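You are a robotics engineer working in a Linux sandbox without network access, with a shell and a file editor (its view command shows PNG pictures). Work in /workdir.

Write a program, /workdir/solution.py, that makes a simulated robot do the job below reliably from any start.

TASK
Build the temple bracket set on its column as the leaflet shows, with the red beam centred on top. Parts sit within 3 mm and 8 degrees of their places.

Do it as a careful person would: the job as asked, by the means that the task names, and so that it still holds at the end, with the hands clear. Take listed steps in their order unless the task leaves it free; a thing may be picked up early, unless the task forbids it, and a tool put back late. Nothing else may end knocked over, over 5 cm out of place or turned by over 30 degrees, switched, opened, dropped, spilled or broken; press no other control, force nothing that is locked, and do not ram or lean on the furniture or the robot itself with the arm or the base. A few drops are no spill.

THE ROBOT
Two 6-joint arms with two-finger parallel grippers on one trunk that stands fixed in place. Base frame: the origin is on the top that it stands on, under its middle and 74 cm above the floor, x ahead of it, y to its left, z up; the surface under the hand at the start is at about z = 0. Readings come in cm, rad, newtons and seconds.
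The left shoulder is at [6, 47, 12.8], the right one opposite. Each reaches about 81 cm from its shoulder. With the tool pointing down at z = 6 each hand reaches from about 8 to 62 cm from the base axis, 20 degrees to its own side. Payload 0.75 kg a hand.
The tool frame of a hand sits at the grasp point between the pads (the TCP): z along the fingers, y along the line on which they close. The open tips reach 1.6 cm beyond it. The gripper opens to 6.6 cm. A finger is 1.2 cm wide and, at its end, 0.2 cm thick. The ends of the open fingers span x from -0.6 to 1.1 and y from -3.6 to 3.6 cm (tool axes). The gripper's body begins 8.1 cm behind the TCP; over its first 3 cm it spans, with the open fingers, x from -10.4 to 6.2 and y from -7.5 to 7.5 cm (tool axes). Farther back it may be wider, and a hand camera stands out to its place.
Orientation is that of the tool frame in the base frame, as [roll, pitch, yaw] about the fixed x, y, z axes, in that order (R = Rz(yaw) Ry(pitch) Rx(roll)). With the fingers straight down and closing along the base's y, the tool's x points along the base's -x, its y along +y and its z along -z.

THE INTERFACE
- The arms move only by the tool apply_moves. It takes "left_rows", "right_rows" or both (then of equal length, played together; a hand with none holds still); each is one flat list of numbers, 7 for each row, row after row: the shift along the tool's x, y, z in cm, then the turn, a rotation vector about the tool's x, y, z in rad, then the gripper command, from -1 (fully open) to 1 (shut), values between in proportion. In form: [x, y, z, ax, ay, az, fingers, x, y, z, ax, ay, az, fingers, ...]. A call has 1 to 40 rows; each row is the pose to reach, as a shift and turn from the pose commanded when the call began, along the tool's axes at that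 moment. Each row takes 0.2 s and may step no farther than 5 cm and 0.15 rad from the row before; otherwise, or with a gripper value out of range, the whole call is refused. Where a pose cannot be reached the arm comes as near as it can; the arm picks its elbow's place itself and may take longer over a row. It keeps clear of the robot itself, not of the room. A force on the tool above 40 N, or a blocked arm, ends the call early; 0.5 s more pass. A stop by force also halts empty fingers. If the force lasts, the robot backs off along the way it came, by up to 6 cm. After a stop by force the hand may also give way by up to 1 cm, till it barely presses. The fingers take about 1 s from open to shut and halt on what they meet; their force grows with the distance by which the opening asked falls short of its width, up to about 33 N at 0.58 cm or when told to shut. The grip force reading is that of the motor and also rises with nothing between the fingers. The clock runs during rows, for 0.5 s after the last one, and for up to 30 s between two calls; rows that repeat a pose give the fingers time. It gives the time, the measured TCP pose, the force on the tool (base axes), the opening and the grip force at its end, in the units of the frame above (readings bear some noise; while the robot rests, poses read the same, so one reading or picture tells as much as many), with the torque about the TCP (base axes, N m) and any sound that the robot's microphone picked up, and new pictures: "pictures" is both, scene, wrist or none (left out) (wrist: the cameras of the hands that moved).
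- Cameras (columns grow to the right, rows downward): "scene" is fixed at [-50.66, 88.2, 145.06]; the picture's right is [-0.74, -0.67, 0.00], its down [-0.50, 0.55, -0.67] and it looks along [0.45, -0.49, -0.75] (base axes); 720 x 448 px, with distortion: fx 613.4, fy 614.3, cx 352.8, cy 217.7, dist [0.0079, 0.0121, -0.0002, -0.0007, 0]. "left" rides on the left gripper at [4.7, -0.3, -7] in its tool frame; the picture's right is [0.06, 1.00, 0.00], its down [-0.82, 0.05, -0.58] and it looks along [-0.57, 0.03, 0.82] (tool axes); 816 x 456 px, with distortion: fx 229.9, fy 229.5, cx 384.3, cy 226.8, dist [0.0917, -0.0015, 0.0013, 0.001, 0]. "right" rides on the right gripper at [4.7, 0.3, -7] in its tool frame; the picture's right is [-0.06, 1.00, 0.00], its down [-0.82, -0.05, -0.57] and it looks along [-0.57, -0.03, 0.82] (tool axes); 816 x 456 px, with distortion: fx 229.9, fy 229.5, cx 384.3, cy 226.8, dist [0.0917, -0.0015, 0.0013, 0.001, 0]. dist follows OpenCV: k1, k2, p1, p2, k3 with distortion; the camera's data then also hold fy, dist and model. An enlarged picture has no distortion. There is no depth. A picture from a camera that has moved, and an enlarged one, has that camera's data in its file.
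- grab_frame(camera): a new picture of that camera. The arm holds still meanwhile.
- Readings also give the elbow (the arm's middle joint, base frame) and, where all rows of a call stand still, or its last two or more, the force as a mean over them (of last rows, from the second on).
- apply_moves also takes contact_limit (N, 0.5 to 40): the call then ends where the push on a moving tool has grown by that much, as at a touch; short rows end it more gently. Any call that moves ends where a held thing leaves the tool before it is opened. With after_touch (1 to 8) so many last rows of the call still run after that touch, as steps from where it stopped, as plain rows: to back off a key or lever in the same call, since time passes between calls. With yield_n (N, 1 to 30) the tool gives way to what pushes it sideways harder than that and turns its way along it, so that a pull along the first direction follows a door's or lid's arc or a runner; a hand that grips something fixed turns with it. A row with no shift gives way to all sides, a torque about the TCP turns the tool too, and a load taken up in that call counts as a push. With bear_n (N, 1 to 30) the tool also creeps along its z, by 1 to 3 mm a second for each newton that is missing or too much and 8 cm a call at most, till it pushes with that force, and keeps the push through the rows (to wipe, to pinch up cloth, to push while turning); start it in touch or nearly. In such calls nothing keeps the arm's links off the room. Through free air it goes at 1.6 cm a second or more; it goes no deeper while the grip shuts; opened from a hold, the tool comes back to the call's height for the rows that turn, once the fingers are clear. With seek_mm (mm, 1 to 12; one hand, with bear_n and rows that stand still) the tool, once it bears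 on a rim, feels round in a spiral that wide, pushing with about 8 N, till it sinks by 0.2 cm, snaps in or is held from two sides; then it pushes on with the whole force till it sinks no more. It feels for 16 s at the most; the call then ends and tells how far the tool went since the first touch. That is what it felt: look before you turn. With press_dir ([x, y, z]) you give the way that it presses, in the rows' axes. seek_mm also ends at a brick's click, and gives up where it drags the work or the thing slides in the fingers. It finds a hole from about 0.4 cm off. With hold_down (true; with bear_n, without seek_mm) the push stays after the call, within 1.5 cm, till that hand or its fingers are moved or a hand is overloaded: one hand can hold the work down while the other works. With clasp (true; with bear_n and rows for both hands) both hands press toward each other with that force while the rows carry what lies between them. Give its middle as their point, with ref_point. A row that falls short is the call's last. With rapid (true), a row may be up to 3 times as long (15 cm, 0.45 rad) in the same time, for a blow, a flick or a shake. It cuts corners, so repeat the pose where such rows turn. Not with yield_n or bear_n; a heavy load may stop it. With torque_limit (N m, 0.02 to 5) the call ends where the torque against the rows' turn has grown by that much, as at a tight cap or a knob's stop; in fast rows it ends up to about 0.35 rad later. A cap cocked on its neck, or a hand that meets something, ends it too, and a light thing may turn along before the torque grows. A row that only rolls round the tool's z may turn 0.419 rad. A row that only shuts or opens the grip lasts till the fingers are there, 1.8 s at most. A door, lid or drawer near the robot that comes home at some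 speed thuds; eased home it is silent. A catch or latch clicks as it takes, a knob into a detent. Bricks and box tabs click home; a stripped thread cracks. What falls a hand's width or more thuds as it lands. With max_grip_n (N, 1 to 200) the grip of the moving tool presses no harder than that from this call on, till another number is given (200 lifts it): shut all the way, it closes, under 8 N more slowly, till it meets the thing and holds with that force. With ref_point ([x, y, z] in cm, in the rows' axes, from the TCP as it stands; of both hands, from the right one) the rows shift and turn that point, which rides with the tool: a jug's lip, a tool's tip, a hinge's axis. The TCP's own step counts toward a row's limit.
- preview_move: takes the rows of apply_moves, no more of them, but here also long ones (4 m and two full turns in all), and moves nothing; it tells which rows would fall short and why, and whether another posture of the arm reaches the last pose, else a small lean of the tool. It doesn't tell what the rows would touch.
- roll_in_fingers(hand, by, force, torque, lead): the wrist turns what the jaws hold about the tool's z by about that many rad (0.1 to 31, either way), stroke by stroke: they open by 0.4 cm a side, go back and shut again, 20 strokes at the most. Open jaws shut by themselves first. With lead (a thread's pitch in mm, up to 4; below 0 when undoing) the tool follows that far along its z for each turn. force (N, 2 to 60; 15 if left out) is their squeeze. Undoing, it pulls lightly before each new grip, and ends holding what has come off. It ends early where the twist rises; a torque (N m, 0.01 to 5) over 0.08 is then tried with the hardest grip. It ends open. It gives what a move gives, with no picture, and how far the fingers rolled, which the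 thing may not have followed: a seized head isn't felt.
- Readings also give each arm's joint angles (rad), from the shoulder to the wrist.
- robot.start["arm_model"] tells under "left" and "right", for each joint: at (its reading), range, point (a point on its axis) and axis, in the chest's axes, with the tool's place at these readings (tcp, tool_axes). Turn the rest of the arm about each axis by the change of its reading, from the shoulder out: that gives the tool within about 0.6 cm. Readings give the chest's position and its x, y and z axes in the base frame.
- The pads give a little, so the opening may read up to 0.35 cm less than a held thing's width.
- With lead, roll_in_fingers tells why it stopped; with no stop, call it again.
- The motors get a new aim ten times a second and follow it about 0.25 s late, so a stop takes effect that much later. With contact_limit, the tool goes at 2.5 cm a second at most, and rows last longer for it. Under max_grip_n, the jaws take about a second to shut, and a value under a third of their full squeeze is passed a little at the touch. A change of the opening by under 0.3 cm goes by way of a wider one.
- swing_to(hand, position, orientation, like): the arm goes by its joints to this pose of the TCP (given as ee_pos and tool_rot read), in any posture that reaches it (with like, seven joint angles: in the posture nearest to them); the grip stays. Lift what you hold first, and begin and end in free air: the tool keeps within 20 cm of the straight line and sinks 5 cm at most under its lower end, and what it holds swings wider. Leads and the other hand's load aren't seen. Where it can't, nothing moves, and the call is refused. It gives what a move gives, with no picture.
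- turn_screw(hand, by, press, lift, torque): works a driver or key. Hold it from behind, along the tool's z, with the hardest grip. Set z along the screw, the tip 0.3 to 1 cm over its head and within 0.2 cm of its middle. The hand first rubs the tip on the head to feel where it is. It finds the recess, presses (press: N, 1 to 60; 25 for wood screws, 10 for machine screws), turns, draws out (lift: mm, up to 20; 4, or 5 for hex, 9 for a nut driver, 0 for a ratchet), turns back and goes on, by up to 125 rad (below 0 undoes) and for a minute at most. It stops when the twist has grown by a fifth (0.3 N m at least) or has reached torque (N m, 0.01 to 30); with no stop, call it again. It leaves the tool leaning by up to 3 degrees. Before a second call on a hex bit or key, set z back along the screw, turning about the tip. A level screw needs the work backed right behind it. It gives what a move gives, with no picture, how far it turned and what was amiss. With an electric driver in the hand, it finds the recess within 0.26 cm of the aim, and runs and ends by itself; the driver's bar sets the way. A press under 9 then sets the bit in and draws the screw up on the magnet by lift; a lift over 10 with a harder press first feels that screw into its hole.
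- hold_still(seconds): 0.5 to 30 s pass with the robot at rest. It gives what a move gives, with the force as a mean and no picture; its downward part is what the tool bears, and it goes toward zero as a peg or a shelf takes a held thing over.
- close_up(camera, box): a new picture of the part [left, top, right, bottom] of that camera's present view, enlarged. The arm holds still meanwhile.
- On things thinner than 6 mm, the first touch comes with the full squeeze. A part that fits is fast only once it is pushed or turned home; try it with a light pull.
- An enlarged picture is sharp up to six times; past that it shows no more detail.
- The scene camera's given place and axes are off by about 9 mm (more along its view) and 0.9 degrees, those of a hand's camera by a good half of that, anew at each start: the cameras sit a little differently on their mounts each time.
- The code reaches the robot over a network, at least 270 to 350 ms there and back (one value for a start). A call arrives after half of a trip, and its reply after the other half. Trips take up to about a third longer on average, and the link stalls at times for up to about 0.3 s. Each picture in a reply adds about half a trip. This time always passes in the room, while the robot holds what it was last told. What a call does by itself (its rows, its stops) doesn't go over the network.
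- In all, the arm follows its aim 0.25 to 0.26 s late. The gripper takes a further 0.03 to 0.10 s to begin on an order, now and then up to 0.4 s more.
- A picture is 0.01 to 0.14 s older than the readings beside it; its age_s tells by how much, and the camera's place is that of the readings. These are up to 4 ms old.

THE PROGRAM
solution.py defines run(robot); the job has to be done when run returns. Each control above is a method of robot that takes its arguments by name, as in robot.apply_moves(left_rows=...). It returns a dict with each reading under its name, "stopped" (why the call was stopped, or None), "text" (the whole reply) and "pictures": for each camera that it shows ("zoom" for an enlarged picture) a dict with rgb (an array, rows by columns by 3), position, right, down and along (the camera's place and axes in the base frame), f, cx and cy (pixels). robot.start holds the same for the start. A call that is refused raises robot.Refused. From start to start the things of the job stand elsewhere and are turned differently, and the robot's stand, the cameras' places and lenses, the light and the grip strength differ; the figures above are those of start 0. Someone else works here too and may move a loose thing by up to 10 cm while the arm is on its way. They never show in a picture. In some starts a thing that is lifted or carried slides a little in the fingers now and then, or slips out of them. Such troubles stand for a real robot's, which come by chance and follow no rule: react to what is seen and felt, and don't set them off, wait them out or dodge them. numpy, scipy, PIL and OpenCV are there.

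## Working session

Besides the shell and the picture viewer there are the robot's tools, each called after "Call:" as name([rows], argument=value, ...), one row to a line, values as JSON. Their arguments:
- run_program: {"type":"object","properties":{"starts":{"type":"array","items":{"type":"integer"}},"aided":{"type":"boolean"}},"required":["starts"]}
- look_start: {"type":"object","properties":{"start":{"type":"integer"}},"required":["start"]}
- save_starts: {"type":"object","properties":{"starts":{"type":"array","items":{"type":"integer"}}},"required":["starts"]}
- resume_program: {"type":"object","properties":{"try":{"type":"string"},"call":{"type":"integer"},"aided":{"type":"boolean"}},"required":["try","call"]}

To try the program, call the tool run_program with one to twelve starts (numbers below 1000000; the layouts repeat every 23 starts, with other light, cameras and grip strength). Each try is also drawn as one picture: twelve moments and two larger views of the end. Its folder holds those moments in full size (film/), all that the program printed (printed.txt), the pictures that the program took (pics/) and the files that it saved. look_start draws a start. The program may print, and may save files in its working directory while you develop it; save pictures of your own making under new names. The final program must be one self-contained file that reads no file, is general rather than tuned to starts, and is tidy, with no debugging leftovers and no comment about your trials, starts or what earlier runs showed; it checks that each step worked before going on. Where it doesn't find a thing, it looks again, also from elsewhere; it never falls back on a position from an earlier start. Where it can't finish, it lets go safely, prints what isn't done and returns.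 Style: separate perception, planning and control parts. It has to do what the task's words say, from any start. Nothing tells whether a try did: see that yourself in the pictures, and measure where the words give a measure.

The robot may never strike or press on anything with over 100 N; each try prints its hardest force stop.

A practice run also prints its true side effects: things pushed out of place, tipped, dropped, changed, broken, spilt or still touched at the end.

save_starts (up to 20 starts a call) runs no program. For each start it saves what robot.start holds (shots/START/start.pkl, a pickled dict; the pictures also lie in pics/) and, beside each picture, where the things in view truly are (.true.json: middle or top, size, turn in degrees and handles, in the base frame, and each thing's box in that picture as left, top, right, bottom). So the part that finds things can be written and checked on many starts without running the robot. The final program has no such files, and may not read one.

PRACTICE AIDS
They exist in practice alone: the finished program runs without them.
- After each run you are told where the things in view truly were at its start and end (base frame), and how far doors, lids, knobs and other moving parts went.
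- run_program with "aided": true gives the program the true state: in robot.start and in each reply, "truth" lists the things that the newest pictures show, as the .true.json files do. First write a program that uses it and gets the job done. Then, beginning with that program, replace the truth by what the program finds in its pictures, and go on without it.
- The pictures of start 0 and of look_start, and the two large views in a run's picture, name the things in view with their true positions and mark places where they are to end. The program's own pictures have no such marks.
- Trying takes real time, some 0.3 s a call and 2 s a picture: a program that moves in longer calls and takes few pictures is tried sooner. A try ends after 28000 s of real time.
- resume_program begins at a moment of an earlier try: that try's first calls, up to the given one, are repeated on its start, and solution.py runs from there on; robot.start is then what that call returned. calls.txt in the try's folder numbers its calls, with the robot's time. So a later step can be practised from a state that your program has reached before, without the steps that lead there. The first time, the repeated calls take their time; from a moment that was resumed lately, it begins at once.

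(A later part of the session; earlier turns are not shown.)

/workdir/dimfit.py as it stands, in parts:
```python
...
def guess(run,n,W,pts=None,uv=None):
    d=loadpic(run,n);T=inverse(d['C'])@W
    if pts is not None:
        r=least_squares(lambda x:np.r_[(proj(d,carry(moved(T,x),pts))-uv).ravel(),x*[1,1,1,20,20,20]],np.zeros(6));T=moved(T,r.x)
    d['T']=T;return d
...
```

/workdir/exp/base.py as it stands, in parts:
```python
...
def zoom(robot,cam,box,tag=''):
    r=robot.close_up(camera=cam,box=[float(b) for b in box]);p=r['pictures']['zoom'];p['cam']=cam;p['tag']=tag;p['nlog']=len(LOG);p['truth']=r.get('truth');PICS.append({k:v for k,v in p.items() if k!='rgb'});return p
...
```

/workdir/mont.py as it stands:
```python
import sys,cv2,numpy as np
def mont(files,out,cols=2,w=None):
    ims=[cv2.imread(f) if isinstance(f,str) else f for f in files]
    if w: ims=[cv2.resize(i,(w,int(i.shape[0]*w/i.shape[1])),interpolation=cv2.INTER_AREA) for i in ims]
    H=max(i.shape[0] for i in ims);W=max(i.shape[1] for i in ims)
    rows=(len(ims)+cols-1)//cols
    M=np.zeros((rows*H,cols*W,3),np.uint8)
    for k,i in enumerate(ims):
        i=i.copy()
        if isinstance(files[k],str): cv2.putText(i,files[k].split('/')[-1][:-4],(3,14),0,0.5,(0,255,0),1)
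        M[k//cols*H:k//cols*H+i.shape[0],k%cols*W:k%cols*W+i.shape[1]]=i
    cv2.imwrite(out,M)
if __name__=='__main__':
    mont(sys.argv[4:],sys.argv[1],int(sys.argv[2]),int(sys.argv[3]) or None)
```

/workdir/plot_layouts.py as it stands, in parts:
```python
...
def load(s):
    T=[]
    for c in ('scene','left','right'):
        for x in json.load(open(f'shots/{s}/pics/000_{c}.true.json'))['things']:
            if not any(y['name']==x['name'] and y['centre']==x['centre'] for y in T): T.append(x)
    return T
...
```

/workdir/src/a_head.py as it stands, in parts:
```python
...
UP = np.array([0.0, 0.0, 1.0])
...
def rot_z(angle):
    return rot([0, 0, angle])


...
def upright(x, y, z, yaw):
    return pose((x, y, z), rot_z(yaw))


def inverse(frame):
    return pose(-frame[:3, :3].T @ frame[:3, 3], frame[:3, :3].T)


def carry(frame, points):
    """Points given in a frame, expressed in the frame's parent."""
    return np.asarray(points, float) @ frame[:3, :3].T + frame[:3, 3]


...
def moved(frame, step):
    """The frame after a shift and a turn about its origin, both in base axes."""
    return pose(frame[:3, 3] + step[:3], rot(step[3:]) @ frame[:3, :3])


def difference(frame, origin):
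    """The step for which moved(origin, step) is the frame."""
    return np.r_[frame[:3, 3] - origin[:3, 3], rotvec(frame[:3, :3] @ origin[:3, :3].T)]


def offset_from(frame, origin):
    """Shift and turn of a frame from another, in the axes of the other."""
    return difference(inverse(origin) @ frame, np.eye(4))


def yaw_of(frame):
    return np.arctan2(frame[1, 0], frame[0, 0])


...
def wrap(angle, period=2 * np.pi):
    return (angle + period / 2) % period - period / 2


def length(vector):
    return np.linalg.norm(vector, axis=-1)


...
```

```bash
cd /workdir && cat >> src/a_head.py <<'E'
def ramp(value, low, high):
    """0 at low, 1 at high, linear between them."""
    return np.clip((value - low) / (high - low), 0, 1)


ANYTHING, WOOD, REDDISH, RED, BLACK, GOLD, STONE, UNSURE = range(8)


class Solid:
    """A convex piece of one material."""

    def __init__(self, corners, material=UNSURE):
        self.corners = np.array(corners, float)
        self.material = material
        self.centre = (self.corners.min(0) + self.corners.max(0)) / 2
        self.radius = length(self.corners - self.centre).max()
        hull = ConvexHull(self.corners)
        self.planes = np.unique(hull.equations.round(6) + 0.0, axis=0)
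        normals = hull.equations[:, :3]
        self.edges = np.array([
            [*self.corners[np.delete(hull.simplices[face], k)], normals[face], normals[other]]
            for (face, k), other in np.ndenumerate(hull.neighbors)
            if other > face and normals[face] @ normals[other] < 0.9995])


class Shape:
    """A rigid union of solids. An edge holds its two ends and its two faces' normals."""

    def __init__(self, solids):
        self.solids = solids
        self.edges = np.concatenate([solid.edges for solid in solids])
        self.corners = np.concatenate([solid.corners for solid in solids])
        self.low, self.high = self.corners.min(0), self.corners.max(0)

    def distance(self, points, limit):
        """Distance of points from the surface, below zero inside, cut off at the limit."""
        bound = length(np.maximum(np.maximum(self.low - points, points - self.high), 0))
        result = np.minimum(bound, limit)
        near = bound < limit
        if near.any():
            gap = np.min([(points[near] @ solid.planes[:, :3].T + solid.planes[:, 3]).max(1)
                          for solid in self.solids], axis=0)
            result[near] = np.minimum(np.where(gap > 0, np.maximum(gap, bound[near]), gap), limit)
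        return result


class Body:
    """A frame that may have a shape, and that rides on its parent."""

    def __init__(self, shape=None, local=np.eye(4), parent=None):
        self.shape, self.local, self.parent = shape, local, parent

    @property
    def pose(self):
        return self.parent.pose @ self.local if self.parent else self.local

    def rides_on(self, other):
        return self is other or (self.parent is not None and self.parent.rides_on(other))

    def attach(self, parent):
        self.local = inverse(parent.pose) @ self.pose if parent else self.pose
        self.parent = parent


def cuboid(xs, ys, zs):
    return list(itertools.product(xs, ys, zs))


def square_taper(levels, x=0.0):
    return [point for half, z in levels for point in cuboid((x - half, x + half), (-half, half), [z])]


def round_taper(levels):
    angles = np.arange(36) * np.pi / 18
    return [(r * np.cos(angle), r * np.sin(angle), z) for r, z in levels for angle in angles]


E
cat > src/b_kit.py <<'E'
# ======================================================================
# The kit. A part's origin is the middle of its underside, and its x axis
# runs along its length or its channel.
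# ======================================================================

COLUMN_TOP = 7.8
LARGE_FLOOR = 2.0
SMALL_FLOOR = 1.3
ARM_HEIGHT = 2.55
INNER_PEG = 5.28
OUTER_PEG = 9.05
FOOT = np.array([7.0, 5.2, 1.8])


def column_shape():
    return Shape([
        Solid(cuboid((-FOOT[0], FOOT[0]), (-FOOT[1], FOOT[1]), (0, FOOT[2])), STONE),
        Solid(round_taper([(2.95, FOOT[2]), (3.2, 2.4), (3.0, 2.75)]), RED),
        Solid(round_taper([(2.42, 2.7), (2.42, 7.0), (2.11, COLUMN_TOP)]), RED),
        Solid(square_taper([(0.8, COLUMN_TOP), (0.8, 8.71), (0.68, 9.0)]), WOOD)])


def large_block_shape():
    ears = [Solid(cuboid((i * 0.96, i * 2.85), (j * 0.96, j * 2.85), (LARGE_FLOOR, 3.5)), WOOD)
            for i in (-1, 1) for j in (-1, 1)]
    levels = [(2.1, 0), (2.5, 0.63), (2.85, 1.37), (2.85, LARGE_FLOOR)]
    return Shape([Solid(square_taper(levels), WOOD)] + ears)


def small_block_shape():
    ears = [Solid(cuboid((-1.55, 1.55), (j * 0.96, j * 1.55), (SMALL_FLOOR, 2.3)), WOOD)
            for j in (-1, 1)]
    levels = [(1.16, 0), (1.55, 0.76), (1.55, SMALL_FLOOR)]
    return Shape([Solid(square_taper(levels), WOOD)] + ears)


def arm_shape(half_length, material, pegs):
    """Reddish arms are notched from above, black ones from below."""
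    def rim(x, z, chamfer):
        narrow = 0.9 - abs(chamfer)
        return cuboid([x], (-narrow, narrow), [z]) + cuboid([x], (-0.9, 0.9), [z + chamfer])

    notch, chamfer = 0.95, 0.125
    underside = [(notch, 0)] + [(half_length - back, z) for back, z in
                                [(3, 0), (1.8, 0.1), (0.9, 0.41), (0.25, 0.92), (0, 1.6)]]
    solids = [Solid(sum((rim(i * x, z, chamfer) + rim(i * x, ARM_HEIGHT, -chamfer)
                         for x, z in underside), []), material) for i in (-1, 1)]
    outer = (0, chamfer) if material == REDDISH else (ARM_HEIGHT, -chamfer)
    bridge = sum((rim(x, *outer) + rim(x, ARM_HEIGHT / 2, 0) for x in (-notch, notch)), [])
    peg = [(0.395, ARM_HEIGHT), (0.395, ARM_HEIGHT + 0.48), (0.29, 3.25)]
    return Shape(solids + [Solid(bridge, material)] + [Solid(square_taper(peg, x), WOOD) for x in pegs])


def beam_shape():
    profile = [(0.77, 0), (0.895, 0.12), (0.895, 1.75), (0.64, 2.22), (0.28, 2.41)]
    return Shape([
        Solid([point for y, z in profile for point in cuboid(span, (-y, y), [z])], material)
        for span, material in [((-11.33, 11.33), RED), ((-12, -11.33), GOLD), ((11.33, 12), GOLD)]])


@dataclass(eq=False)
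class Kind:
    name: str
    shape: Shape
    material: int
    period: float = np.pi  # the turn after which it looks the same


COLUMN = Kind("column", column_shape(), RED)
LARGE_BLOCK = Kind("large block", large_block_shape(), WOOD, np.pi / 2)
SMALL_BLOCK = Kind("small block", small_block_shape(), WOOD)
SHORT_REDDISH = Kind("short reddish arm", arm_shape(6.8, REDDISH, (-INNER_PEG, INNER_PEG)), REDDISH)
SHORT_BLACK = Kind("short black arm", arm_shape(6.8, BLACK, (-INNER_PEG, INNER_PEG)), BLACK)
LONG_REDDISH = Kind("long reddish arm", arm_shape(10.6, REDDISH, (-OUTER_PEG, OUTER_PEG)), REDDISH)
LONG_BLACK = Kind("long black arm", arm_shape(10.0, BLACK, (0,)), BLACK)
BEAM = Kind("red beam", beam_shape(), RED)
KINDS = [COLUMN, BEAM, LONG_REDDISH, LONG_BLACK, LARGE_BLOCK, SHORT_REDDISH, SHORT_BLACK, SMALL_BLOCK]


class Part(Body):
    def __init__(self, kind, local, parent=None):
        super().__init__(kind.shape, local, parent)
        self.kind = kind


def finger_shape(side):
    """A finger as the hand's camera sees it, from its pad. Only its end is known exactly."""
    def section(z, back, front, inner, outer):
        return [(back, side * inner, z), (back, side * outer, z),
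                (front, side * inner, z), (front, side * outer, z)]

    middle = section(-1, -1.155, 1.22, 0.25, 1.34)
    return Shape([
        Solid(section(1.5, -0.25, 0.75, 0, 0.16) + middle, BLACK),
        Solid(section(-1, -1.25, 1.3, 0.15, 1.45) + section(-6.5, -3.5, 2.7, 0.6, 4.2))])


E
cat > src/c_fit.py <<'E'
# ======================================================================
# Perception: fitting shapes to the edges in a picture
# ======================================================================

# Each material's log(red / green) and log(green / blue), less those of grey things.
TINT = np.array([(0, 0), (0.13, 0.3), (0.45, 0.2), (0.85, 0.12), (-0.02, -0.05), (0.2, 0.7), (0, 0), (0, 0)])


def tint_of(rgb):
    return -np.diff(np.log(np.maximum(rgb, 0) + 10), axis=-1)


class Picture:
    """A picture without distortion, and the camera that took it."""

    def __init__(self, data, camera):
        self.rgb = np.asarray(data["rgb"], np.float32)
        self.size = np.array(self.rgb.shape[1::-1])
        self.focal = data["f"]
        self.centre = np.array([data["cx"], data["cy"]])
        self.camera = camera

    def project(self, points):
        local = carry(inverse(self.camera.pose), points)
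        return local[..., :2] / np.maximum(local[..., 2:], 0.01) * self.focal + self.centre

    def rays(self, pixels):
        flat = (pixels - self.centre) / self.focal
        return np.c_[flat, np.ones(len(flat))] @ self.camera.pose[:3, :3].T

    def holds(self, pixels, border=0):
        return ((pixels >= border) & (pixels <= self.size - 1 - border)).all(-1)


def read_pixels(image, pixels):
    return cv2.remap(image, pixels.astype(np.float32), None, cv2.INTER_LINEAR,
                     borderMode=cv2.BORDER_REPLICATE)


def cast(bodies, eye, rays):
    """Depth, normal and material of what each ray meets first."""
    depth = np.full(len(rays), 1e4)
    normal = np.zeros_like(rays)
    material = np.full(len(rays), ANYTHING)
    unit = rays / length(rays)[:, None]
    for body in bodies:
        frame = body.pose
        origin = carry(inverse(frame), eye)
        for solid in body.shape.solids:
            toward = frame[:3, :3] @ (solid.centre - origin)
            close = np.flatnonzero(toward @ toward - (unit @ toward) ** 2 < solid.radius ** 2)
            if not close.size:
                continue
            normals = solid.planes[:, :3] @ frame[:3, :3].T
            slope = rays[close] @ normals.T + 1e-12
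            crossing = -(solid.planes[:, :3] @ origin + solid.planes[:, 3]) / slope
            entries = np.where(slope < 0, crossing, -np.inf)
            entry = entries.max(1)
            hit = (entry > 0) & (entry < np.where(slope > 0, crossing, np.inf).min(1)) & (entry < depth[close])
            depth[close[hit]] = entry[hit]
            normal[close[hit]] = normals[entries[hit].argmax(1)]
            material[close[hit]] = solid.material
    return depth, normal, material


def edge_points(body, picture, spacing):
    """Points along a body's contours and sharp front edges, and the edges' directions."""
    frame = body.pose
    start, end, first, second = body.shape.edges.transpose(1, 0, 2)
    eye = carry(inverse(frame), picture.camera.pose[:3, 3])
    facing = ((eye - start) * first).sum(1) > 0, ((eye - start) * second).sum(1) > 0
    drawn = (facing[0] != facing[1]) | (facing[0] & ((first * second).sum(1) < 0.6))
    angle = np.arctan2(length(np.cross(start - eye, end - eye)), ((start - eye) * (end - eye)).sum(1))
    counts = np.diff(np.cumsum(drawn * angle * picture.focal / spacing).astype(int), prepend=0)
    edge = np.repeat(np.arange(len(counts)), counts)
    share = (np.arange(len(edge)) - (np.cumsum(counts) - counts)[edge] + 0.5) / counts[edge]
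    run = (end - start)[edge]
    return carry(frame, start[edge] + share[:, None] * run), run @ frame[:3, :3].T


class Outline:
    """Samples of the edges that the bodies should show in a picture."""

    def __init__(self, picture, bodies, spacing, covers=()):
        self.picture, self.bodies = picture, bodies
        found = [edge_points(body, picture, spacing) for body in bodies]
        owner = np.repeat(np.arange(len(bodies)), [len(points) for points, _ in found])
        points, runs = map(np.concatenate, zip(*found))
        inside = picture.holds(picture.project(points), 5)
        owner, points, runs = owner[inside], points[inside], runs[inside]
        pixels = picture.project(points)
        along = picture.project(points + 1e-3 * runs) - pixels
        across = along @ [[0, 1], [-1, 0]] / (length(along)[:, None] + 1e-12)

        eye = picture.camera.pose[:3, 3]
        rays = picture.rays(np.concatenate([pixels - 2 * across, pixels + 2 * across, pixels]))
        depth, normal, material = cast([*bodies, *covers], eye, rays)
        step = np.abs(((eye + rays * depth[:, None] - np.tile(points, (3, 1))) * normal).sum(1))
        depth, material, step = (values.reshape(3, -1) for values in (depth, material, step))
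        normal = normal.reshape(3, -1, 3)
        visible = depth[2] > (points - eye) @ picture.camera.pose[:3, 2] - 0.03
        sides = np.where(material[:2] == STONE, ANYTHING, material[:2])
        fold = ((normal[0] * normal[1]).sum(1) < 0.8) | (step[:2].max(0) > 0.2)
        real = (sides[0] != sides[1]) | (fold & ~np.isin(sides[0], (ANYTHING, BLACK, GOLD)))
        keep = visible & real & (sides != UNSURE).all(0)
        self.owner, self.points = owner[keep], points[keep]
        self.pixels, self.across = pixels[keep], across[keep]
        self.sides = sides[:, keep]
        self.contrast = self.sides[0] != self.sides[1]

    def slopes(self, nodes):
        """How far each sample shifts across its edge as each node moves along and about its own axes."""
        camera = self.picture.camera
        local = carry(inverse(camera.pose), self.points)
        pull = np.c_[self.across, -(self.across * local[:, :2]).sum(1) / local[:, 2]]
        pull = pull @ camera.pose[:3, :3].T * self.picture.focal / local[:, 2:]
        columns = [np.zeros((len(pull), 0))]
        for node in nodes:
            frame = node.pose
            sign = np.array([body.rides_on(node) for body in self.bodies], int) - camera.rides_on(node)
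            twist = np.cross(self.points - frame[:3, 3], pull)
            columns.append(np.c_[pull @ frame[:3, :3], twist @ frame[:3, :3]] * sign[self.owner, None])
        return np.hstack(columns)

    def candidates(self, reach):
        """Offsets of the picture's edges near each sample, and how well each suits the materials."""
        if not len(self.pixels):
            return np.zeros((0, 6)), np.zeros((0, 6))
        steps = np.arange(-reach - 3, reach + 4)
        line = self.pixels[:, None] + steps[:, None] * self.across[:, None]
        along = (self.across @ [[0, 1], [-1, 0]])[:, None]
        profile = np.mean([read_pixels(self.picture.rgb, line + k * along) for k in range(-2, 3)], axis=0)
        change = length(gaussian_filter1d(profile, 0.9, axis=1, order=1))
        before, here, after = change[:, 2:-4], change[:, 3:-3], change[:, 4:-2]
        peak = (here > before) & (here >= after) & (here > 0.5 * np.maximum(change[:, 1:-5], change[:, 5:-1]))
        offset = steps[3:-3] + np.clip(0.5 * (before - after) / np.minimum(before - 2 * here + after, -1e-6), -1, 1)

        smooth = gaussian_filter1d(profile, 0.8, axis=1)
        tint, light = tint_of(smooth), smooth.mean(-1) + 10
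        faint = 1.5 + 0.025 * light[:, 3:-3]
        weight = peak * here ** 2 / (here ** 2 + faint ** 2) * self.picture.holds(line[:, 3:-3], 2)
        weight = weight * self.suitability(tint[:, 6:] - tint[:, :-6], np.log(light[:, 6:] / light[:, :-6]))
        best = np.argsort(-weight, axis=1)[:, :6]
        return np.take_along_axis(offset, best, 1), np.take_along_axis(weight, best, 1)

    def suitability(self, tint_step, light_step):
        wanted = (TINT[self.sides[1]] - TINT[self.sides[0]])[:, None]
        size = length(wanted) + 1e-6
        share = (tint_step * wanted).sum(-1) / size
        tinted = ramp(share / size, 0.1, 0.4) * ramp(share / (length(tint_step) + 1e-6), 0.6, 0.85)
        brighter = (self.sides[0] == BLACK).astype(int) - (self.sides[1] == BLACK)
        dark = 0.3 + 0.7 * ramp(light_step * brighter[:, None], 0.05, 0.35)
        alike = 0.7 * ramp(length(tint_step), 0.45, 0.25)
        return np.where(size > 0.2, tinted, np.where(self.contrast[:, None], dark, alike))


@dataclass
class Match:
    """How well a body's outline lies on edges of the pictures."""
    samples: int  # on borders between materials
    border: float  # share of those that lie on a suitable edge
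    folds: float  # strength of the edges under the samples within one material

    def holds(self, share=0.6, samples=12):
        return self.samples >= samples and self.border >= share


def agree(slopes, offsets, weights, stiffness, start, widths, trust):
    """The step that brings samples onto edges, looked for in ever narrower windows."""
    step = np.zeros(len(start))
    for width in widths:
        miss = offsets - (slopes @ step)[:, None]
        odds = weights * np.exp(-0.5 * (miss / width[:, None]) ** 2)
        odds *= (trust / width ** 2 / (odds.sum(1) + 0.15))[:, None]
        normal = slopes.T @ (slopes * odds.sum(1)[:, None]) + np.diag(stiffness)
        step = np.linalg.solve(normal, slopes.T @ (odds * offsets).sum(1) - stiffness * start)
    return step


def fit(pictures, bodies, freedom, covers=(), spacing=5.0):
    """Moves nodes so that the bodies lie on the pictures' edges, and gives each body's Match.

    freedom maps each node that may move to its likely error along and about its own axes.
    """
    nodes = list(freedom)
    sigma = np.concatenate([[], *freedom.values()]) + 1e-5
    expected = [node.local for node in nodes]
    for wide, narrow, floor, thinning, trust in [(1, 0.1, 1.5, 2, 0.15), (0.2, 0.02, 1, 1.5, 0.3), (0.04, 0.005, 0.7, 1, 0.5)]:
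        outlines = [Outline(picture, bodies, spacing * thinning, covers) for picture in pictures]
        slopes = np.concatenate([outline.slopes(nodes) for outline in outlines])
        spread = np.minimum(length(slopes * sigma), 40)
        reach = int(min(2.5 * wide * spread.max(initial=0) + 5, 70))
        offsets, weights = map(np.concatenate, zip(*(outline.candidates(reach) for outline in outlines)))
        contrast = np.concatenate([outline.contrast for outline in outlines])
        usable = weights * (contrast | (spread * wide < 4))[:, None]
        start = np.concatenate([[], *(offset_from(node.local, old) for node, old in zip(nodes, expected))])
        widths = np.hypot(floor, np.geomspace(wide, narrow, 10)[:, None] * spread)
        step = agree(slopes, offsets, usable, sigma ** -2, start, widths, trust)
        for node, own in zip(nodes, step.reshape(-1, 6)):
            node.local = node.local @ moved(np.eye(4), own)

    strength = (weights * (np.abs(offsets - (slopes @ step)[:, None]) < 1.5)).max(1)
    owner = np.concatenate([outline.owner for outline in outlines])
    matches = {}
    for index, body in enumerate(bodies):
        border, folds = strength[(owner == index) & contrast], strength[(owner == index) & ~contrast]
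        matches[body] = Match(len(border), (border > 0.15).sum() / max(len(border), 1),
                              folds.sum() / (len(folds) + 2))
    return matches


E
cat > src/d_find.py <<'E'
# ======================================================================
# Perception: finding parts on the table
# ======================================================================

CELL = 0.25


def colour_maps(picture):
    """For each pixel, how much it looks like wood, reddish wood, red lacquer and something grey."""
    tint = tint_of(cv2.GaussianBlur(picture.rgb, (0, 0), 1))
    sparse = tint[::4, ::4].reshape(-1, 2)
    grey = sparse[(np.abs(sparse) < (0.25, 0.35)).all(1) & (picture.rgb[::4, ::4, 1].ravel() > 35)]
    if len(grey):
        tint = tint - np.median(grey, axis=0)
    strength, hue = length(tint), np.degrees(np.arctan2(tint[..., 1], tint[..., 0]))
    return {
        WOOD: ramp(strength, 0.11, 0.21) * ramp(hue, 38, 48) * ramp(hue, 110, 95),
        GOLD: ramp(strength, 0.15, 0.3) * ramp(hue, 38, 48) * ramp(hue, 110, 95),
        REDDISH: ramp(strength, 0.14, 0.28) * ramp(hue, 4, 14) * ramp(hue, 48, 38),
        RED: ramp(strength, 0.25, 0.45) * ramp(hue, -20, -10) * ramp(hue, 26, 16),
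        ANYTHING: ramp(strength, 0.35, 0.2)}


class TopView:
    """A picture laid flat on a level plane, with the evidence for each material in each cell."""

    def __init__(self, picture, low, high, height=1.2, covers=()):
        self.low, self.height = np.asarray(low, float), height
        self.eye = picture.camera.pose[:3, 3]
        xs, ys = (np.arange(start, end, CELL) for start, end in zip(low, high))
        self.points = np.stack(np.broadcast_arrays(xs[None], ys[:, None], height), -1)
        pixels = picture.project(self.points)
        self.seen = picture.holds(pixels, 1)
        if covers:
            depth = cast(covers, self.eye, self.points.reshape(-1, 3) - self.eye)[0]
            hidden = (depth < 1).reshape(self.seen.shape).astype(np.uint8)
            self.seen &= cv2.dilate(hidden, np.ones((3, 3))) == 0
        blur = max(0.3 * CELL * picture.focal / length(self.points.mean((0, 1)) - self.eye), 0.3)

        def flat(image):
            return read_pixels(cv2.GaussianBlur(image.astype(np.float32), (0, 0), blur), pixels)

        self.evidence = {material: flat(image) for material, image in colour_maps(picture).items()}
        grey = self.evidence[ANYTHING]
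        light = np.log(picture.rgb.mean(-1) + 10)
        self.light = flat(light)
        disc = cv2.getStructuringElement(cv2.MORPH_ELLIPSE, (25, 25))
        plain = cv2.morphologyEx(self.light, cv2.MORPH_OPEN, np.ones((7, 7)))
        self.evidence[BLACK] = grey * ramp(cv2.morphologyEx(plain, cv2.MORPH_CLOSE, disc) - self.light, 0.08, 0.4)
        grain = flat(np.abs(cv2.GaussianBlur(light, (0, 0), 0.6) - cv2.GaussianBlur(light, (0, 0), 2)))
        self.grain = cv2.medianBlur(grain, 5) * grey

    def template(self, shape, frame, material, place):
        """The cells that a material of the shape covers when it stands at the place."""
        half = int((length(shape.high[:2]) + shape.high[2] + 2) / CELL)
        image = np.zeros((2 * half + 1, 2 * half + 1), np.uint8)
        for solid in shape.solids:
            rays = carry(frame, solid.corners) + [*place, 0] - self.eye
            flat = self.eye[:2] + rays[:, :2] * (self.height - self.eye[2]) / np.minimum(rays[:, 2:], -1)
            corners = cv2.convexHull((((flat - place) / CELL + half) * 16).astype(np.int32))
            cv2.fillConvexPoly(image, corners, int(solid.material == material), shift=4)
        return image

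    def scores(self, kind, frame, place, window):
        """How well the kind, turned as the frame is, explains the evidence around each cell of the window."""
        inside = self.template(kind.shape, frame, kind.material, place)
        ring = cv2.dilate(inside, np.ones((7, 7))) - inside
        kernel = (inside / (inside.sum() + 1) - 0.8 * ring / (ring.sum() + 1)).astype(np.float32)
        size = len(kernel)
        evidence = np.pad(np.where(self.seen, self.evidence[kind.material], 0.25).astype(np.float32), size // 2)
        rows, columns = window
        return cv2.matchTemplate(evidence[rows.start:rows.stop + size - 1, columns.start:columns.stop + size - 1],
                                 kernel, cv2.TM_CCORR)

    def guesses(self, kind, rest, limit):
        """Poses, best first, at which a part of this kind may lie in the given resting pose."""
        best, yaws = np.zeros(self.seen.shape, np.float32), np.zeros(self.seen.shape)
        solid = cv2.blur(self.evidence[kind.material] * self.seen, (5, 5)) > 0.45
        tile = int(max(0.4 * length(self.points.mean((0, 1)) - self.eye), 8) / CELL)
        count = 1 if kind is COLUMN else int(kind.period * max(length(kind.shape.high[:2]), 3.9))
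        for top, left in itertools.product(*(range(0, size, tile) for size in best.shape)):
            window = slice(top, min(top + tile, best.shape[0])), slice(left, min(left + tile, best.shape[1]))
            if not solid[window].any() and kind is not COLUMN:
                continue
            place = self.points[window].mean((0, 1))[:2]
            for yaw in np.arange(count) * kind.period / count:
                scores = self.scores(kind, upright(0, 0, 0, yaw) @ rest, place, window)
                yaws[window][scores > best[window]] = yaw
                best[window] = np.maximum(best[window], scores)
        peaks = np.argwhere((best == cv2.dilate(best, np.ones((11, 11)))) & (best > 0.25))
        peaks = sorted(map(tuple, peaks), key=lambda cell: -best[cell])[:limit]
        return [(best[cell], upright(*self.points[cell][:2], 0, yaws[cell]) @ rest) for cell in peaks]


def foot_yaw(picture, column, covers):
    """The direction of the long side of the column's speckled foot, and how clearly it shows."""
    centre = column.pose[:2, 3]
    view = TopView(picture, centre - 12, centre + 12, FOOT[2] - 0.4, covers)
    usable = view.seen & (cv2.erode(view.evidence[ANYTHING], np.ones((5, 5))) > 0.5)
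    offsets, grain = view.points[usable][:, :2] - centre, view.grain[usable]
    yaws, scores = np.radians(np.arange(0, 180, 2)), []
    for yaw in yaws:
        beyond = (np.abs(offsets @ rot_z(yaw)[:2, :2]) - FOOT[:2]).max(1)
        inside, around = grain[beyond < 0], grain[(beyond > 0) & (beyond < 3)]
        inside, around = inside.sum() / (len(inside) + 50), around.sum() / (len(around) + 1)
        scores.append((inside - around) / (inside + around + 1e-6))
    return yaws[np.argmax(scores)], max(scores)


def trim_share(picture, part, maps, covers):
    """The share of a part's pegs, tenon or caps in view that show in their colour."""
    trims = [solid for solid in part.shape.solids if solid.material not in (part.kind.material, STONE)]
    if not trims:
        return 1.0
    eye = picture.camera.pose[:3, 3]
    spots = carry(part.pose, [solid.centre + (0.8 if solid.material == GOLD else 0.1) * UP for solid in trims])
    pixels = picture.project(spots)
    shown = picture.holds(pixels, 2) & (cast([part, *covers], eye, spots - eye)[2] == trims[0].material)
    if not shown.any():
        return 0.7
    image = cv2.dilate(maps[WOOD].astype(np.float32), np.ones((3, 3)))
    return ramp(read_pixels(image, pixels[shown][None]), 0.1, 0.6).mean()


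SLIDE = np.array([0.4, 0.4, 0, 0, 0, 0.1])


def examine(picture, kind, frame, doubt, maps, covers):
    """Refines a guess. Gives the part and how sure it is; doubt is the camera's likely error."""
    options = []
    for turn in (0, np.pi / 2) if kind is SMALL_BLOCK else (0,):
        part = Part(kind, frame @ upright(0, 0, 0, turn))
        freedom = {part: SLIDE + doubt}
        weight = 1.0
        if kind is COLUMN:
            fit([picture], [part], {part: 2 * SLIDE + doubt}, covers, 3)
            yaw, clearness = foot_yaw(picture, part, covers)
            part.local = upright(*part.local[:2, 3], 0, yaw)
            weight = ramp(clearness, 0, 0.15)
        match = fit([picture], [part], freedom, covers, 3)[part]
        sureness = weight * match.border * ramp(match.samples, 5, 20) * trim_share(picture, part, maps, covers)
        options.append((match.border + match.folds, sureness, part))
    return max(options, key=lambda option: option[0])[:0:-1]


def core_points(part):
    half = part.shape.high[0] - 1
    return carry(part.pose, [(x, 0, 1.28) for x in np.linspace(-half, half, int(2 * half) + 2)])


def overlap(first, second):
    return second.shape.distance(carry(inverse(second.pose), core_points(first)), 1).min() < 0.2


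def find_parts(picture, kinds, low, high, doubt=0.0, covers=()):
    """The parts of the given kinds that stand in a stretch of the table, each with how sure it is."""
    view = TopView(picture, low, high, covers=covers)
    maps = colour_maps(picture)
    found = []
    for kind in kinds:
        for score, frame in view.guesses(kind, np.eye(4), 12 if kind is SMALL_BLOCK else 4):
            if any(sureness > 0.8 and overlap(Part(kind, frame), other) for other, sureness in found):
                continue
            part, sureness = examine(picture, kind, frame, doubt, maps, covers)
            part.score = score
            found.append((part, sureness * ramp(score, 0, 0.35)))
    kept = []
    for part, sureness in sorted(found, key=lambda entry: -entry[1]):
        if sureness > 0.4 and not any(overlap(part, other) for other, _ in kept):
            kept.append((part, sureness))
    return kept


E
cat > dev.py <<'E'
"""dev helpers: loads the production sources"""
import glob,json,pickle,time,sys,os
for _f in sorted(glob.glob('/workdir/src/*.py')): exec(compile(open(_f).read(),_f,'exec'))
from mont import mont
from plot_layouts import load
np.set_printoptions(precision=2,suppress=True,linewidth=170)
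NAMES={'stone-footed column':COLUMN,'large bearing block':LARGE_BLOCK,'small bearing block':SMALL_BLOCK,'short reddish arm':SHORT_REDDISH,'short black arm':SHORT_BLACK,'long reddish arm':LONG_REDDISH,'long black arm':LONG_BLACK,'eave beam':BEAM}
def true_parts(s): return [Part(NAMES[t['name']],upright(*t['centre'][:2],0,np.radians(t['yaw']))) for t in load(s%23) if t['name'] in NAMES]
def campose(p): return pose(p['position'],Rotation.from_matrix(np.array([p['right'],p['down'],p['along']]).T).as_matrix())
def loaddata(f):
    d=json.load(open(f[:-3]+'json'));d['rgb']=cv2.imread(f)[...,::-1];return d
def loadpic(f):
    d=loaddata(f);return Picture(d,Body(None,campose(d)))
def draw(pic,bodies,covers=(),k=1,spacing=4,gamma=.75):
    im=np.ascontiguousarray((255*(pic.rgb[...,::-1]/255.)**gamma).astype(np.uint8))
    im=cv2.resize(im,None,fx=k,fy=k,interpolation=cv2.INTER_CUBIC)
    if bodies:
        o=Outline(pic,bodies,spacing,covers);off,w=o.candidates(5);ok=(w*(abs(off)<1.5)).max(1)>.15
        for p,c,g in zip((o.pixels+.5)*k-.5,o.contrast,ok): cv2.circle(im,(int(p[0]*16),int(p[1]*16)),13,((0,255,0) if c else (255,160,0)) if g else ((255,0,255) if c else (200,0,0)),-1,cv2.LINE_AA,4)
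    return im
E
cat > t_find.py <<'E'
from dev import *
ims=[]
for s in (0,1,2,4,8,12):
    T=true_parts(s)
    for f,(y0,y1) in zip(sorted(glob.glob(f'runs/007_start{s}/pics/*zoom.png'))[:3],((-82,-28),(-54,12),(-14,42))):
        pic=loadpic(f);t=time.process_time()
        F=find_parts(pic,KINDS,(2,y0),(74,y1));o=[]
        for p,su in F:
            c=min((q for q in T if q.kind is p.kind),key=lambda q:length(q.pose[:3,3]-p.pose[:3,3]));d=(p.pose-c.pose)[:2,3]
            o.append('%s %.2f/%.2f '%(''.join(w[0] for w in p.kind.name.split()),su,p.score)+('FALSE' if length(d)>7 else '(%.1f %.1f %.0f)'%(*d,np.degrees(wrap(yaw_of(p.pose)-yaw_of(c.pose),p.kind.period)))))
        print(s,'%.1fs'%(time.process_time()-t),'; '.join(o));ims.append(draw(pic,[p for p,_ in F]))
mont(ims[1::3],'v/a.png',2)
E
python3 t_find.py
```

```text
0 0.9s sb 1.00/0.88 (-0.5 -2.0 -1); sb 0.92/0.85 (-0.6 -1.7 -0); sb 0.91/0.88 (-0.8 -1.6 -1); sb 0.46/0.34 FALSE
0 1.0s sb 0.98/0.86 (-0.7 -1.1 -0); sb 0.95/0.89 (-0.5 -2.0 -1); sb 0.93/0.87 (-0.3 -1.6 -1); sb 0.91/0.90 (-0.8 -1.6 -2); sb 0.91/0.87 (-0.5 -1.7 -1); sb 0.90/0.83 (-0.6 -1.0 -1); c 0.87/0.82 (-0.3 -1.4 2); lb 0.78/0.84 (0.0 -1.2 -1); sb 0.66/0.84 (0.0 -1.5 1)
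0 0.7s lb 0.95/0.87 (0.0 -1.2 -0); sra 0.89/0.83 (0.1 -1.0 -1); lra 0.88/0.79 (0.2 -1.0 -0); c 0.82/0.70 (-0.3 -1.4 2); sb 0.79/0.77 FALSE; sb 0.79/0.87 (-0.0 -1.4 2)
1 0.9s rb 1.00/0.78 (0.3 0.6 -0); sb 0.96/0.85 (0.0 0.7 0); sb 0.94/0.86 (0.1 0.8 -1); sb 0.89/0.84 (0.4 0.4 -1); sb 0.88/0.84 (0.1 0.8 -0); sb 0.68/0.86 (0.1 0.7 -1)
1 0.9s rb 0.98/0.76 (0.3 0.5 -0); sb 0.93/0.85 (0.0 0.7 -0); c 0.90/0.85 (0.3 0.5 -4); sra 0.84/0.73 (0.1 0.8 -0); sb 0.82/0.85 (0.1 0.7 -1); sb 0.82/0.86 (0.4 0.6 -1); sb 0.78/0.85 (0.1 0.6 -1); sb 0.78/0.79 (0.3 0.5 -1); sb 0.75/0.87 (0.4 0.4 -1); sb 0.70/0.46 (-0.4 1.6 85)
1 0.8s sra 0.81/0.59 (0.1 0.8 0); c 0.62/0.49 (0.4 0.3 -4); sb 0.57/0.71 FALSE; sb 0.53/0.58 FALSE; lb 0.46/0.44 FALSE; sb 0.44/0.71 FALSE; lb 0.41/0.58 FALSE
2 1.2s sb 0.95/0.85 (2.3 -0.9 2); sb 0.95/0.87 (1.9 -1.1 0); sb 0.92/0.82 (1.5 -0.2 0); c 0.91/0.68 (2.1 -0.7 -1); sb 0.90/0.84 (2.3 -1.2 -0); rb 0.86/0.83 (1.6 -0.9 -1); sb 0.85/0.83 (1.7 -0.4 -1); sb 0.73/0.87 (2.1 -0.9 -1)
2 1.3s sba 0.94/0.69 (1.6 0.3 0); c 0.94/0.84 (2.2 -0.7 1); sra 0.94/0.76 (1.3 0.1 0); lra 0.94/0.62 (2.2 0.1 0); sb 0.93/0.88 (1.7 -0.4 0); sb 0.92/0.81 (2.3 -0.9 3); sb 0.91/0.87 (1.9 -0.3 1); lba 0.90/0.57 (2.3 -0.5 -0); lb 0.88/0.90 (1.6 -0.1 -0); sb 0.84/0.88 (1.5 -0.2 -0); sb 0.74/0.82 (2.2 -0.9 -1)
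2 0.9s sba 0.94/0.72 (1.6 0.3 0); lra 0.86/0.82 (2.2 0.2 0); lra 0.80/0.42 FALSE; sb 0.61/0.77 FALSE; sb 0.49/0.55 FALSE
4 1.1s sb 0.94/0.89 (-1.9 -2.5 -1); sb 0.91/0.86 (-2.4 -3.4 -2); sb 0.88/0.88 (-1.8 -2.5 -0); rb 0.85/0.83 (-1.6 -3.5 -1); sb 0.85/0.88 (-1.9 -2.8 -1); sb 0.78/0.77 (-1.3 -2.3 -1); sb 0.77/0.79 (-1.4 -2.2 -0); sb 0.76/0.84 (-1.4 -2.5 -0)
4 1.5s sb 0.93/0.86 (-1.7 -2.5 0); lba 0.91/0.71 (-1.5 -1.6 -1); sra 0.88/0.65 (-0.8 -1.4 -0); c 0.88/0.64 (-1.2 -1.9 -1); rb 0.86/0.43 (-1.9 -2.0 -1); sb 0.82/0.84 (-1.4 -2.3 -3); lra 0.81/0.71 (-1.1 -1.5 -1); sb 0.79/0.85 (-1.9 -2.7 1); lb 0.79/0.91 (-1.4 -1.3 -0); sb 0.76/0.87 (-1.4 -2.5 0); sb 0.72/0.88 (-1.4 -2.2 -0); sb 0.68/0.85 (-1.9 -2.5 -1)
4 0.7s sba 0.91/0.38 (-1.2 -0.9 -1); sra 0.87/0.76 (-0.8 -1.4 -0); lra 0.85/0.76 (-1.0 -1.5 -1); lb 0.81/0.89 (-1.4 -1.3 -0); sb 0.56/0.84 FALSE; sb 0.50/0.50 FALSE; sb 0.47/0.51 FALSE; sb 0.45/0.57 FALSE; sb 0.43/0.59 FALSE
8 0.9s rb 1.00/0.80 (0.6 -2.0 -0); sb 1.00/0.87 (0.6 -1.8 -1); sb 0.94/0.84 (0.7 -1.8 -0); sb 0.89/0.84 (0.6 -1.6 -0); sb 0.85/0.87 (0.6 -1.6 -1); sb 0.83/0.88 (0.6 -1.9 1)
8 0.9s sb 1.00/0.88 (0.7 -1.8 0); sb 1.00/0.87 (0.7 -1.8 0); sb 0.98/0.88 (0.7 -1.8 -1); sb 0.98/0.87 (0.6 -1.7 -0); rb 0.98/0.86 (0.6 -2.0 -0); c 0.96/0.78 (1.0 -2.1 -0); sb 0.92/0.83 (0.7 -2.0 2); lb 0.86/0.86 (0.7 -1.9 -0); sra 0.84/0.72 (0.9 -1.8 0); sb 0.76/0.84 (0.6 -1.7 -1); sb 0.74/0.49 (0.1 -0.8 -78)
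8 0.7s lba 0.98/0.72 (1.0 -1.9 -0); lra 0.97/0.80 (1.0 -2.1 -1); c 0.91/0.84 (1.0 -2.1 -0); sra 0.76/0.73 (0.9 -1.8 0); sb 0.67/0.56 FALSE; sb 0.48/0.51 FALSE
12 0.7s sb 0.98/0.86 (1.5 -1.8 0); sb 0.93/0.88 (1.7 -1.7 0); sb 0.80/0.86 (1.8 -2.2 1); sb 0.47/0.33 FALSE
12 0.8s sb 0.98/0.88 (1.5 -1.8 0); lba 0.98/0.78 (1.2 -1.0 1); sb 0.96/0.86 (1.7 -1.7 1); sb 0.94/0.88 (1.6 -1.3 -0); sb 0.91/0.87 (1.4 -1.7 2); lb 0.91/0.88 (1.2 -1.8 -0); sb 0.91/0.88 (1.5 -1.4 1); sb 0.86/0.87 (1.2 -1.3 2); c 0.75/0.70 (1.1 -1.3 1); sb 0.59/0.44 (1.9 -1.1 -48)
12 0.7s lba 0.96/0.75 (1.2 -1.0 1); sb 0.83/0.86 (1.2 -1.3 1); c 0.74/0.69 (1.2 -1.4 3); sb 0.65/0.69 FALSE; sb 0.50/0.72 FALSE
```

```bash
cd /workdir && cat > t_find2.py <<'E'
from dev import *
def readpose(r,side): return pose(r[side+'_ee_pos'],Rotation.from_euler('xyz',r[side+'_tool_rot']).as_matrix())
def wrist(f,s,side,opening):
    st=pickle.load(open(f'shots/{s}/start.pkl','rb'));M=inverse(readpose(st,side))@campose(st['pictures'][side])
    d=loaddata(f);tool=Body(None,campose(d)@inverse(M));cam=Body(None,M,tool)
    fing=[Body(finger_shape(i),pose((0,i*opening/2,0)),tool) for i in(-1,1)]
    return Picture(d,cam),tool,fing
if __name__=='__main__':
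  ims=[]
  for s in (0,1,2,4,8,12):
    T=true_parts(s)
    for f,side in zip(sorted(glob.glob(f'runs/007_start{s}/pics/*zoom.png'))[3:],('right','left')):
        pic,tool,fing=wrist(f,s,side,6.6);M=pic.camera.local;t=time.process_time()
        m=fit([pic],fing,{pic.camera:[.35,.35,.35,.006,.006,.006]})
        print(s,side,difference(pic.camera.local,M)*[1,1,1,57,57,57],[(x.samples,round(x.border,2)) for x in m.values()],'%.2fs'%(time.process_time()-t))
        F=[]
        if side=='right':
          t=time.process_time();c=tool.pose[:2,3];F=find_parts(pic,KINDS,c-25,c+25,np.array([0,0,.8,.05,.05,0]),fing);o=[]
          for p,su in F:
            c=min((q for q in T if q.kind is p.kind),key=lambda q:length(q.pose[:3,3]-p.pose[:3,3]));d=(p.pose-c.pose)[:3,3]
            o.append('%s %.2f/%.2f '%(''.join(w[0] for w in p.kind.name.split()),su,p.score)+('FALSE' if length(d)>7 else '(%.1f %.1f %.1f %.0f)'%(*d,np.degrees(wrap(yaw_of(p.pose)-yaw_of(c.pose),p.kind.period)))))
          print('   %.1fs'%(time.process_time()-t),'; '.join(o))
        ims.append(draw(pic,fing+[p for p,_ in F]))
  mont(ims[::2],'v/a.png',2)
E
python3 t_find2.py
```

```text
0 right [ 0.21 -0.04  0.16 -0.18 -0.08  0.41] [(51, np.float64(0.31)), (53, np.float64(0.85))] 0.02s
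   1.5s sb 1.00/0.69 (1.4 -0.1 -0.7 4); sb 0.92/0.84 (1.1 0.5 -0.6 4); sb 0.90/0.88 (2.1 0.5 -0.5 3); rb 0.73/0.44 (2.5 1.1 -0.0 4); sb 0.42/0.35 (-0.6 -0.4 0.0 -49)
0 left [ 0.85 -0.02 -0.77 -0.25 -0.11  0.38] [(47, np.float64(0.98)), (47, np.float64(0.98))] 0.01s
1 right [-0.47  0.34  0.02  0.25  0.11  0.35] [(54, np.float64(1.0)), (52, np.float64(1.0))] 0.01s
   1.3s sb 1.00/0.86 (0.2 -0.8 0.3 -1); sb 0.99/0.83 (0.3 -0.7 0.1 -2); rb 0.99/0.60 (0.1 -0.8 0.5 -1); sb 0.97/0.45 (0.1 -0.6 0.4 -1); c 0.92/0.71 (0.6 -0.4 0.0 0)
1 left [-0.42  0.18 -0.47 -0.11  0.04 -0.48] [(50, np.float64(1.0)), (48, np.float64(1.0))] 0.01s
2 right [-0.06 -0.27 -0.03 -0.13  0.04  0.46] [(52, np.float64(0.98)), (52, np.float64(0.98))] 0.01s
   1.4s rb 1.00/0.45 (-1.4 -1.0 0.1 -4); sb 1.00/0.78 (-1.0 -1.7 0.4 -5); sb 0.98/0.79 (1.2 -1.7 -0.6 -4); c 0.93/0.86 (0.5 -1.5 -0.3 -4); sb 0.92/0.72 (-0.9 -2.1 0.1 -3); lba 0.90/0.50 (0.1 -2.7 0.4 -3); sb 0.48/0.51 (-1.8 -2.6 0.2 -32)
2 left [ 0.24 -0.32 -0.05 -0.33  0.27  1.03] [(52, np.float64(0.42)), (53, np.float64(0.98))] 0.01s
4 right [ 0.26 -0.41 -0.54 -0.28 -0.1   0.13] [(48, np.float64(0.69)), (48, np.float64(0.88))] 0.01s
   1.7s sb 0.99/0.85 (0.1 -0.2 0.0 4); sb 0.99/0.84 (-0.2 -0.3 -0.4 3); rb 0.92/0.73 (1.5 -0.0 -0.2 4); c 0.88/0.56 (-0.7 0.4 -1.4 -6); sb 0.81/0.86 (-0.5 0.0 -0.2 4)
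4 left [ 0.27  0.33 -0.6   0.13 -0.04 -0.46] [(48, np.float64(0.98)), (47, np.float64(1.0))] 0.01s
8 right [-0.26  0.51 -0.26 -0.15  0.    0.01] [(52, np.float64(1.0)), (50, np.float64(1.0))] 0.01s
   1.2s sb 1.00/0.80 (-0.3 -2.1 -0.6 3); rb 0.98/0.60 (1.1 -1.8 0.7 3)
8 left [-0.29  0.31  0.28 -0.28 -0.54  0.01] [(54, np.float64(0.98)), (54, np.float64(1.0))] 0.01s
12 right [ 0.36  0.07 -0.9  -0.07  0.06  0.53] [(46, np.float64(1.0)), (46, np.float64(0.98))] 0.01s
   0.8s sb 1.00/0.86 (0.9 -1.5 0.1 -2); sb 0.99/0.82 (0.7 -1.2 0.2 -1); sb 0.99/0.51 (0.4 -1.9 0.9 -3); sb 0.91/0.87 (0.4 -1.5 0.6 -2); sb 0.79/0.80 (1.1 -1.6 0.1 -2); sb 0.72/0.32 (0.6 -0.9 0.1 -5)
12 left [ 0.21 -0.51 -0.08  0.21 -0.18  0.03] [(51, np.float64(0.98)), (51, np.float64(1.0))] 0.01s
```

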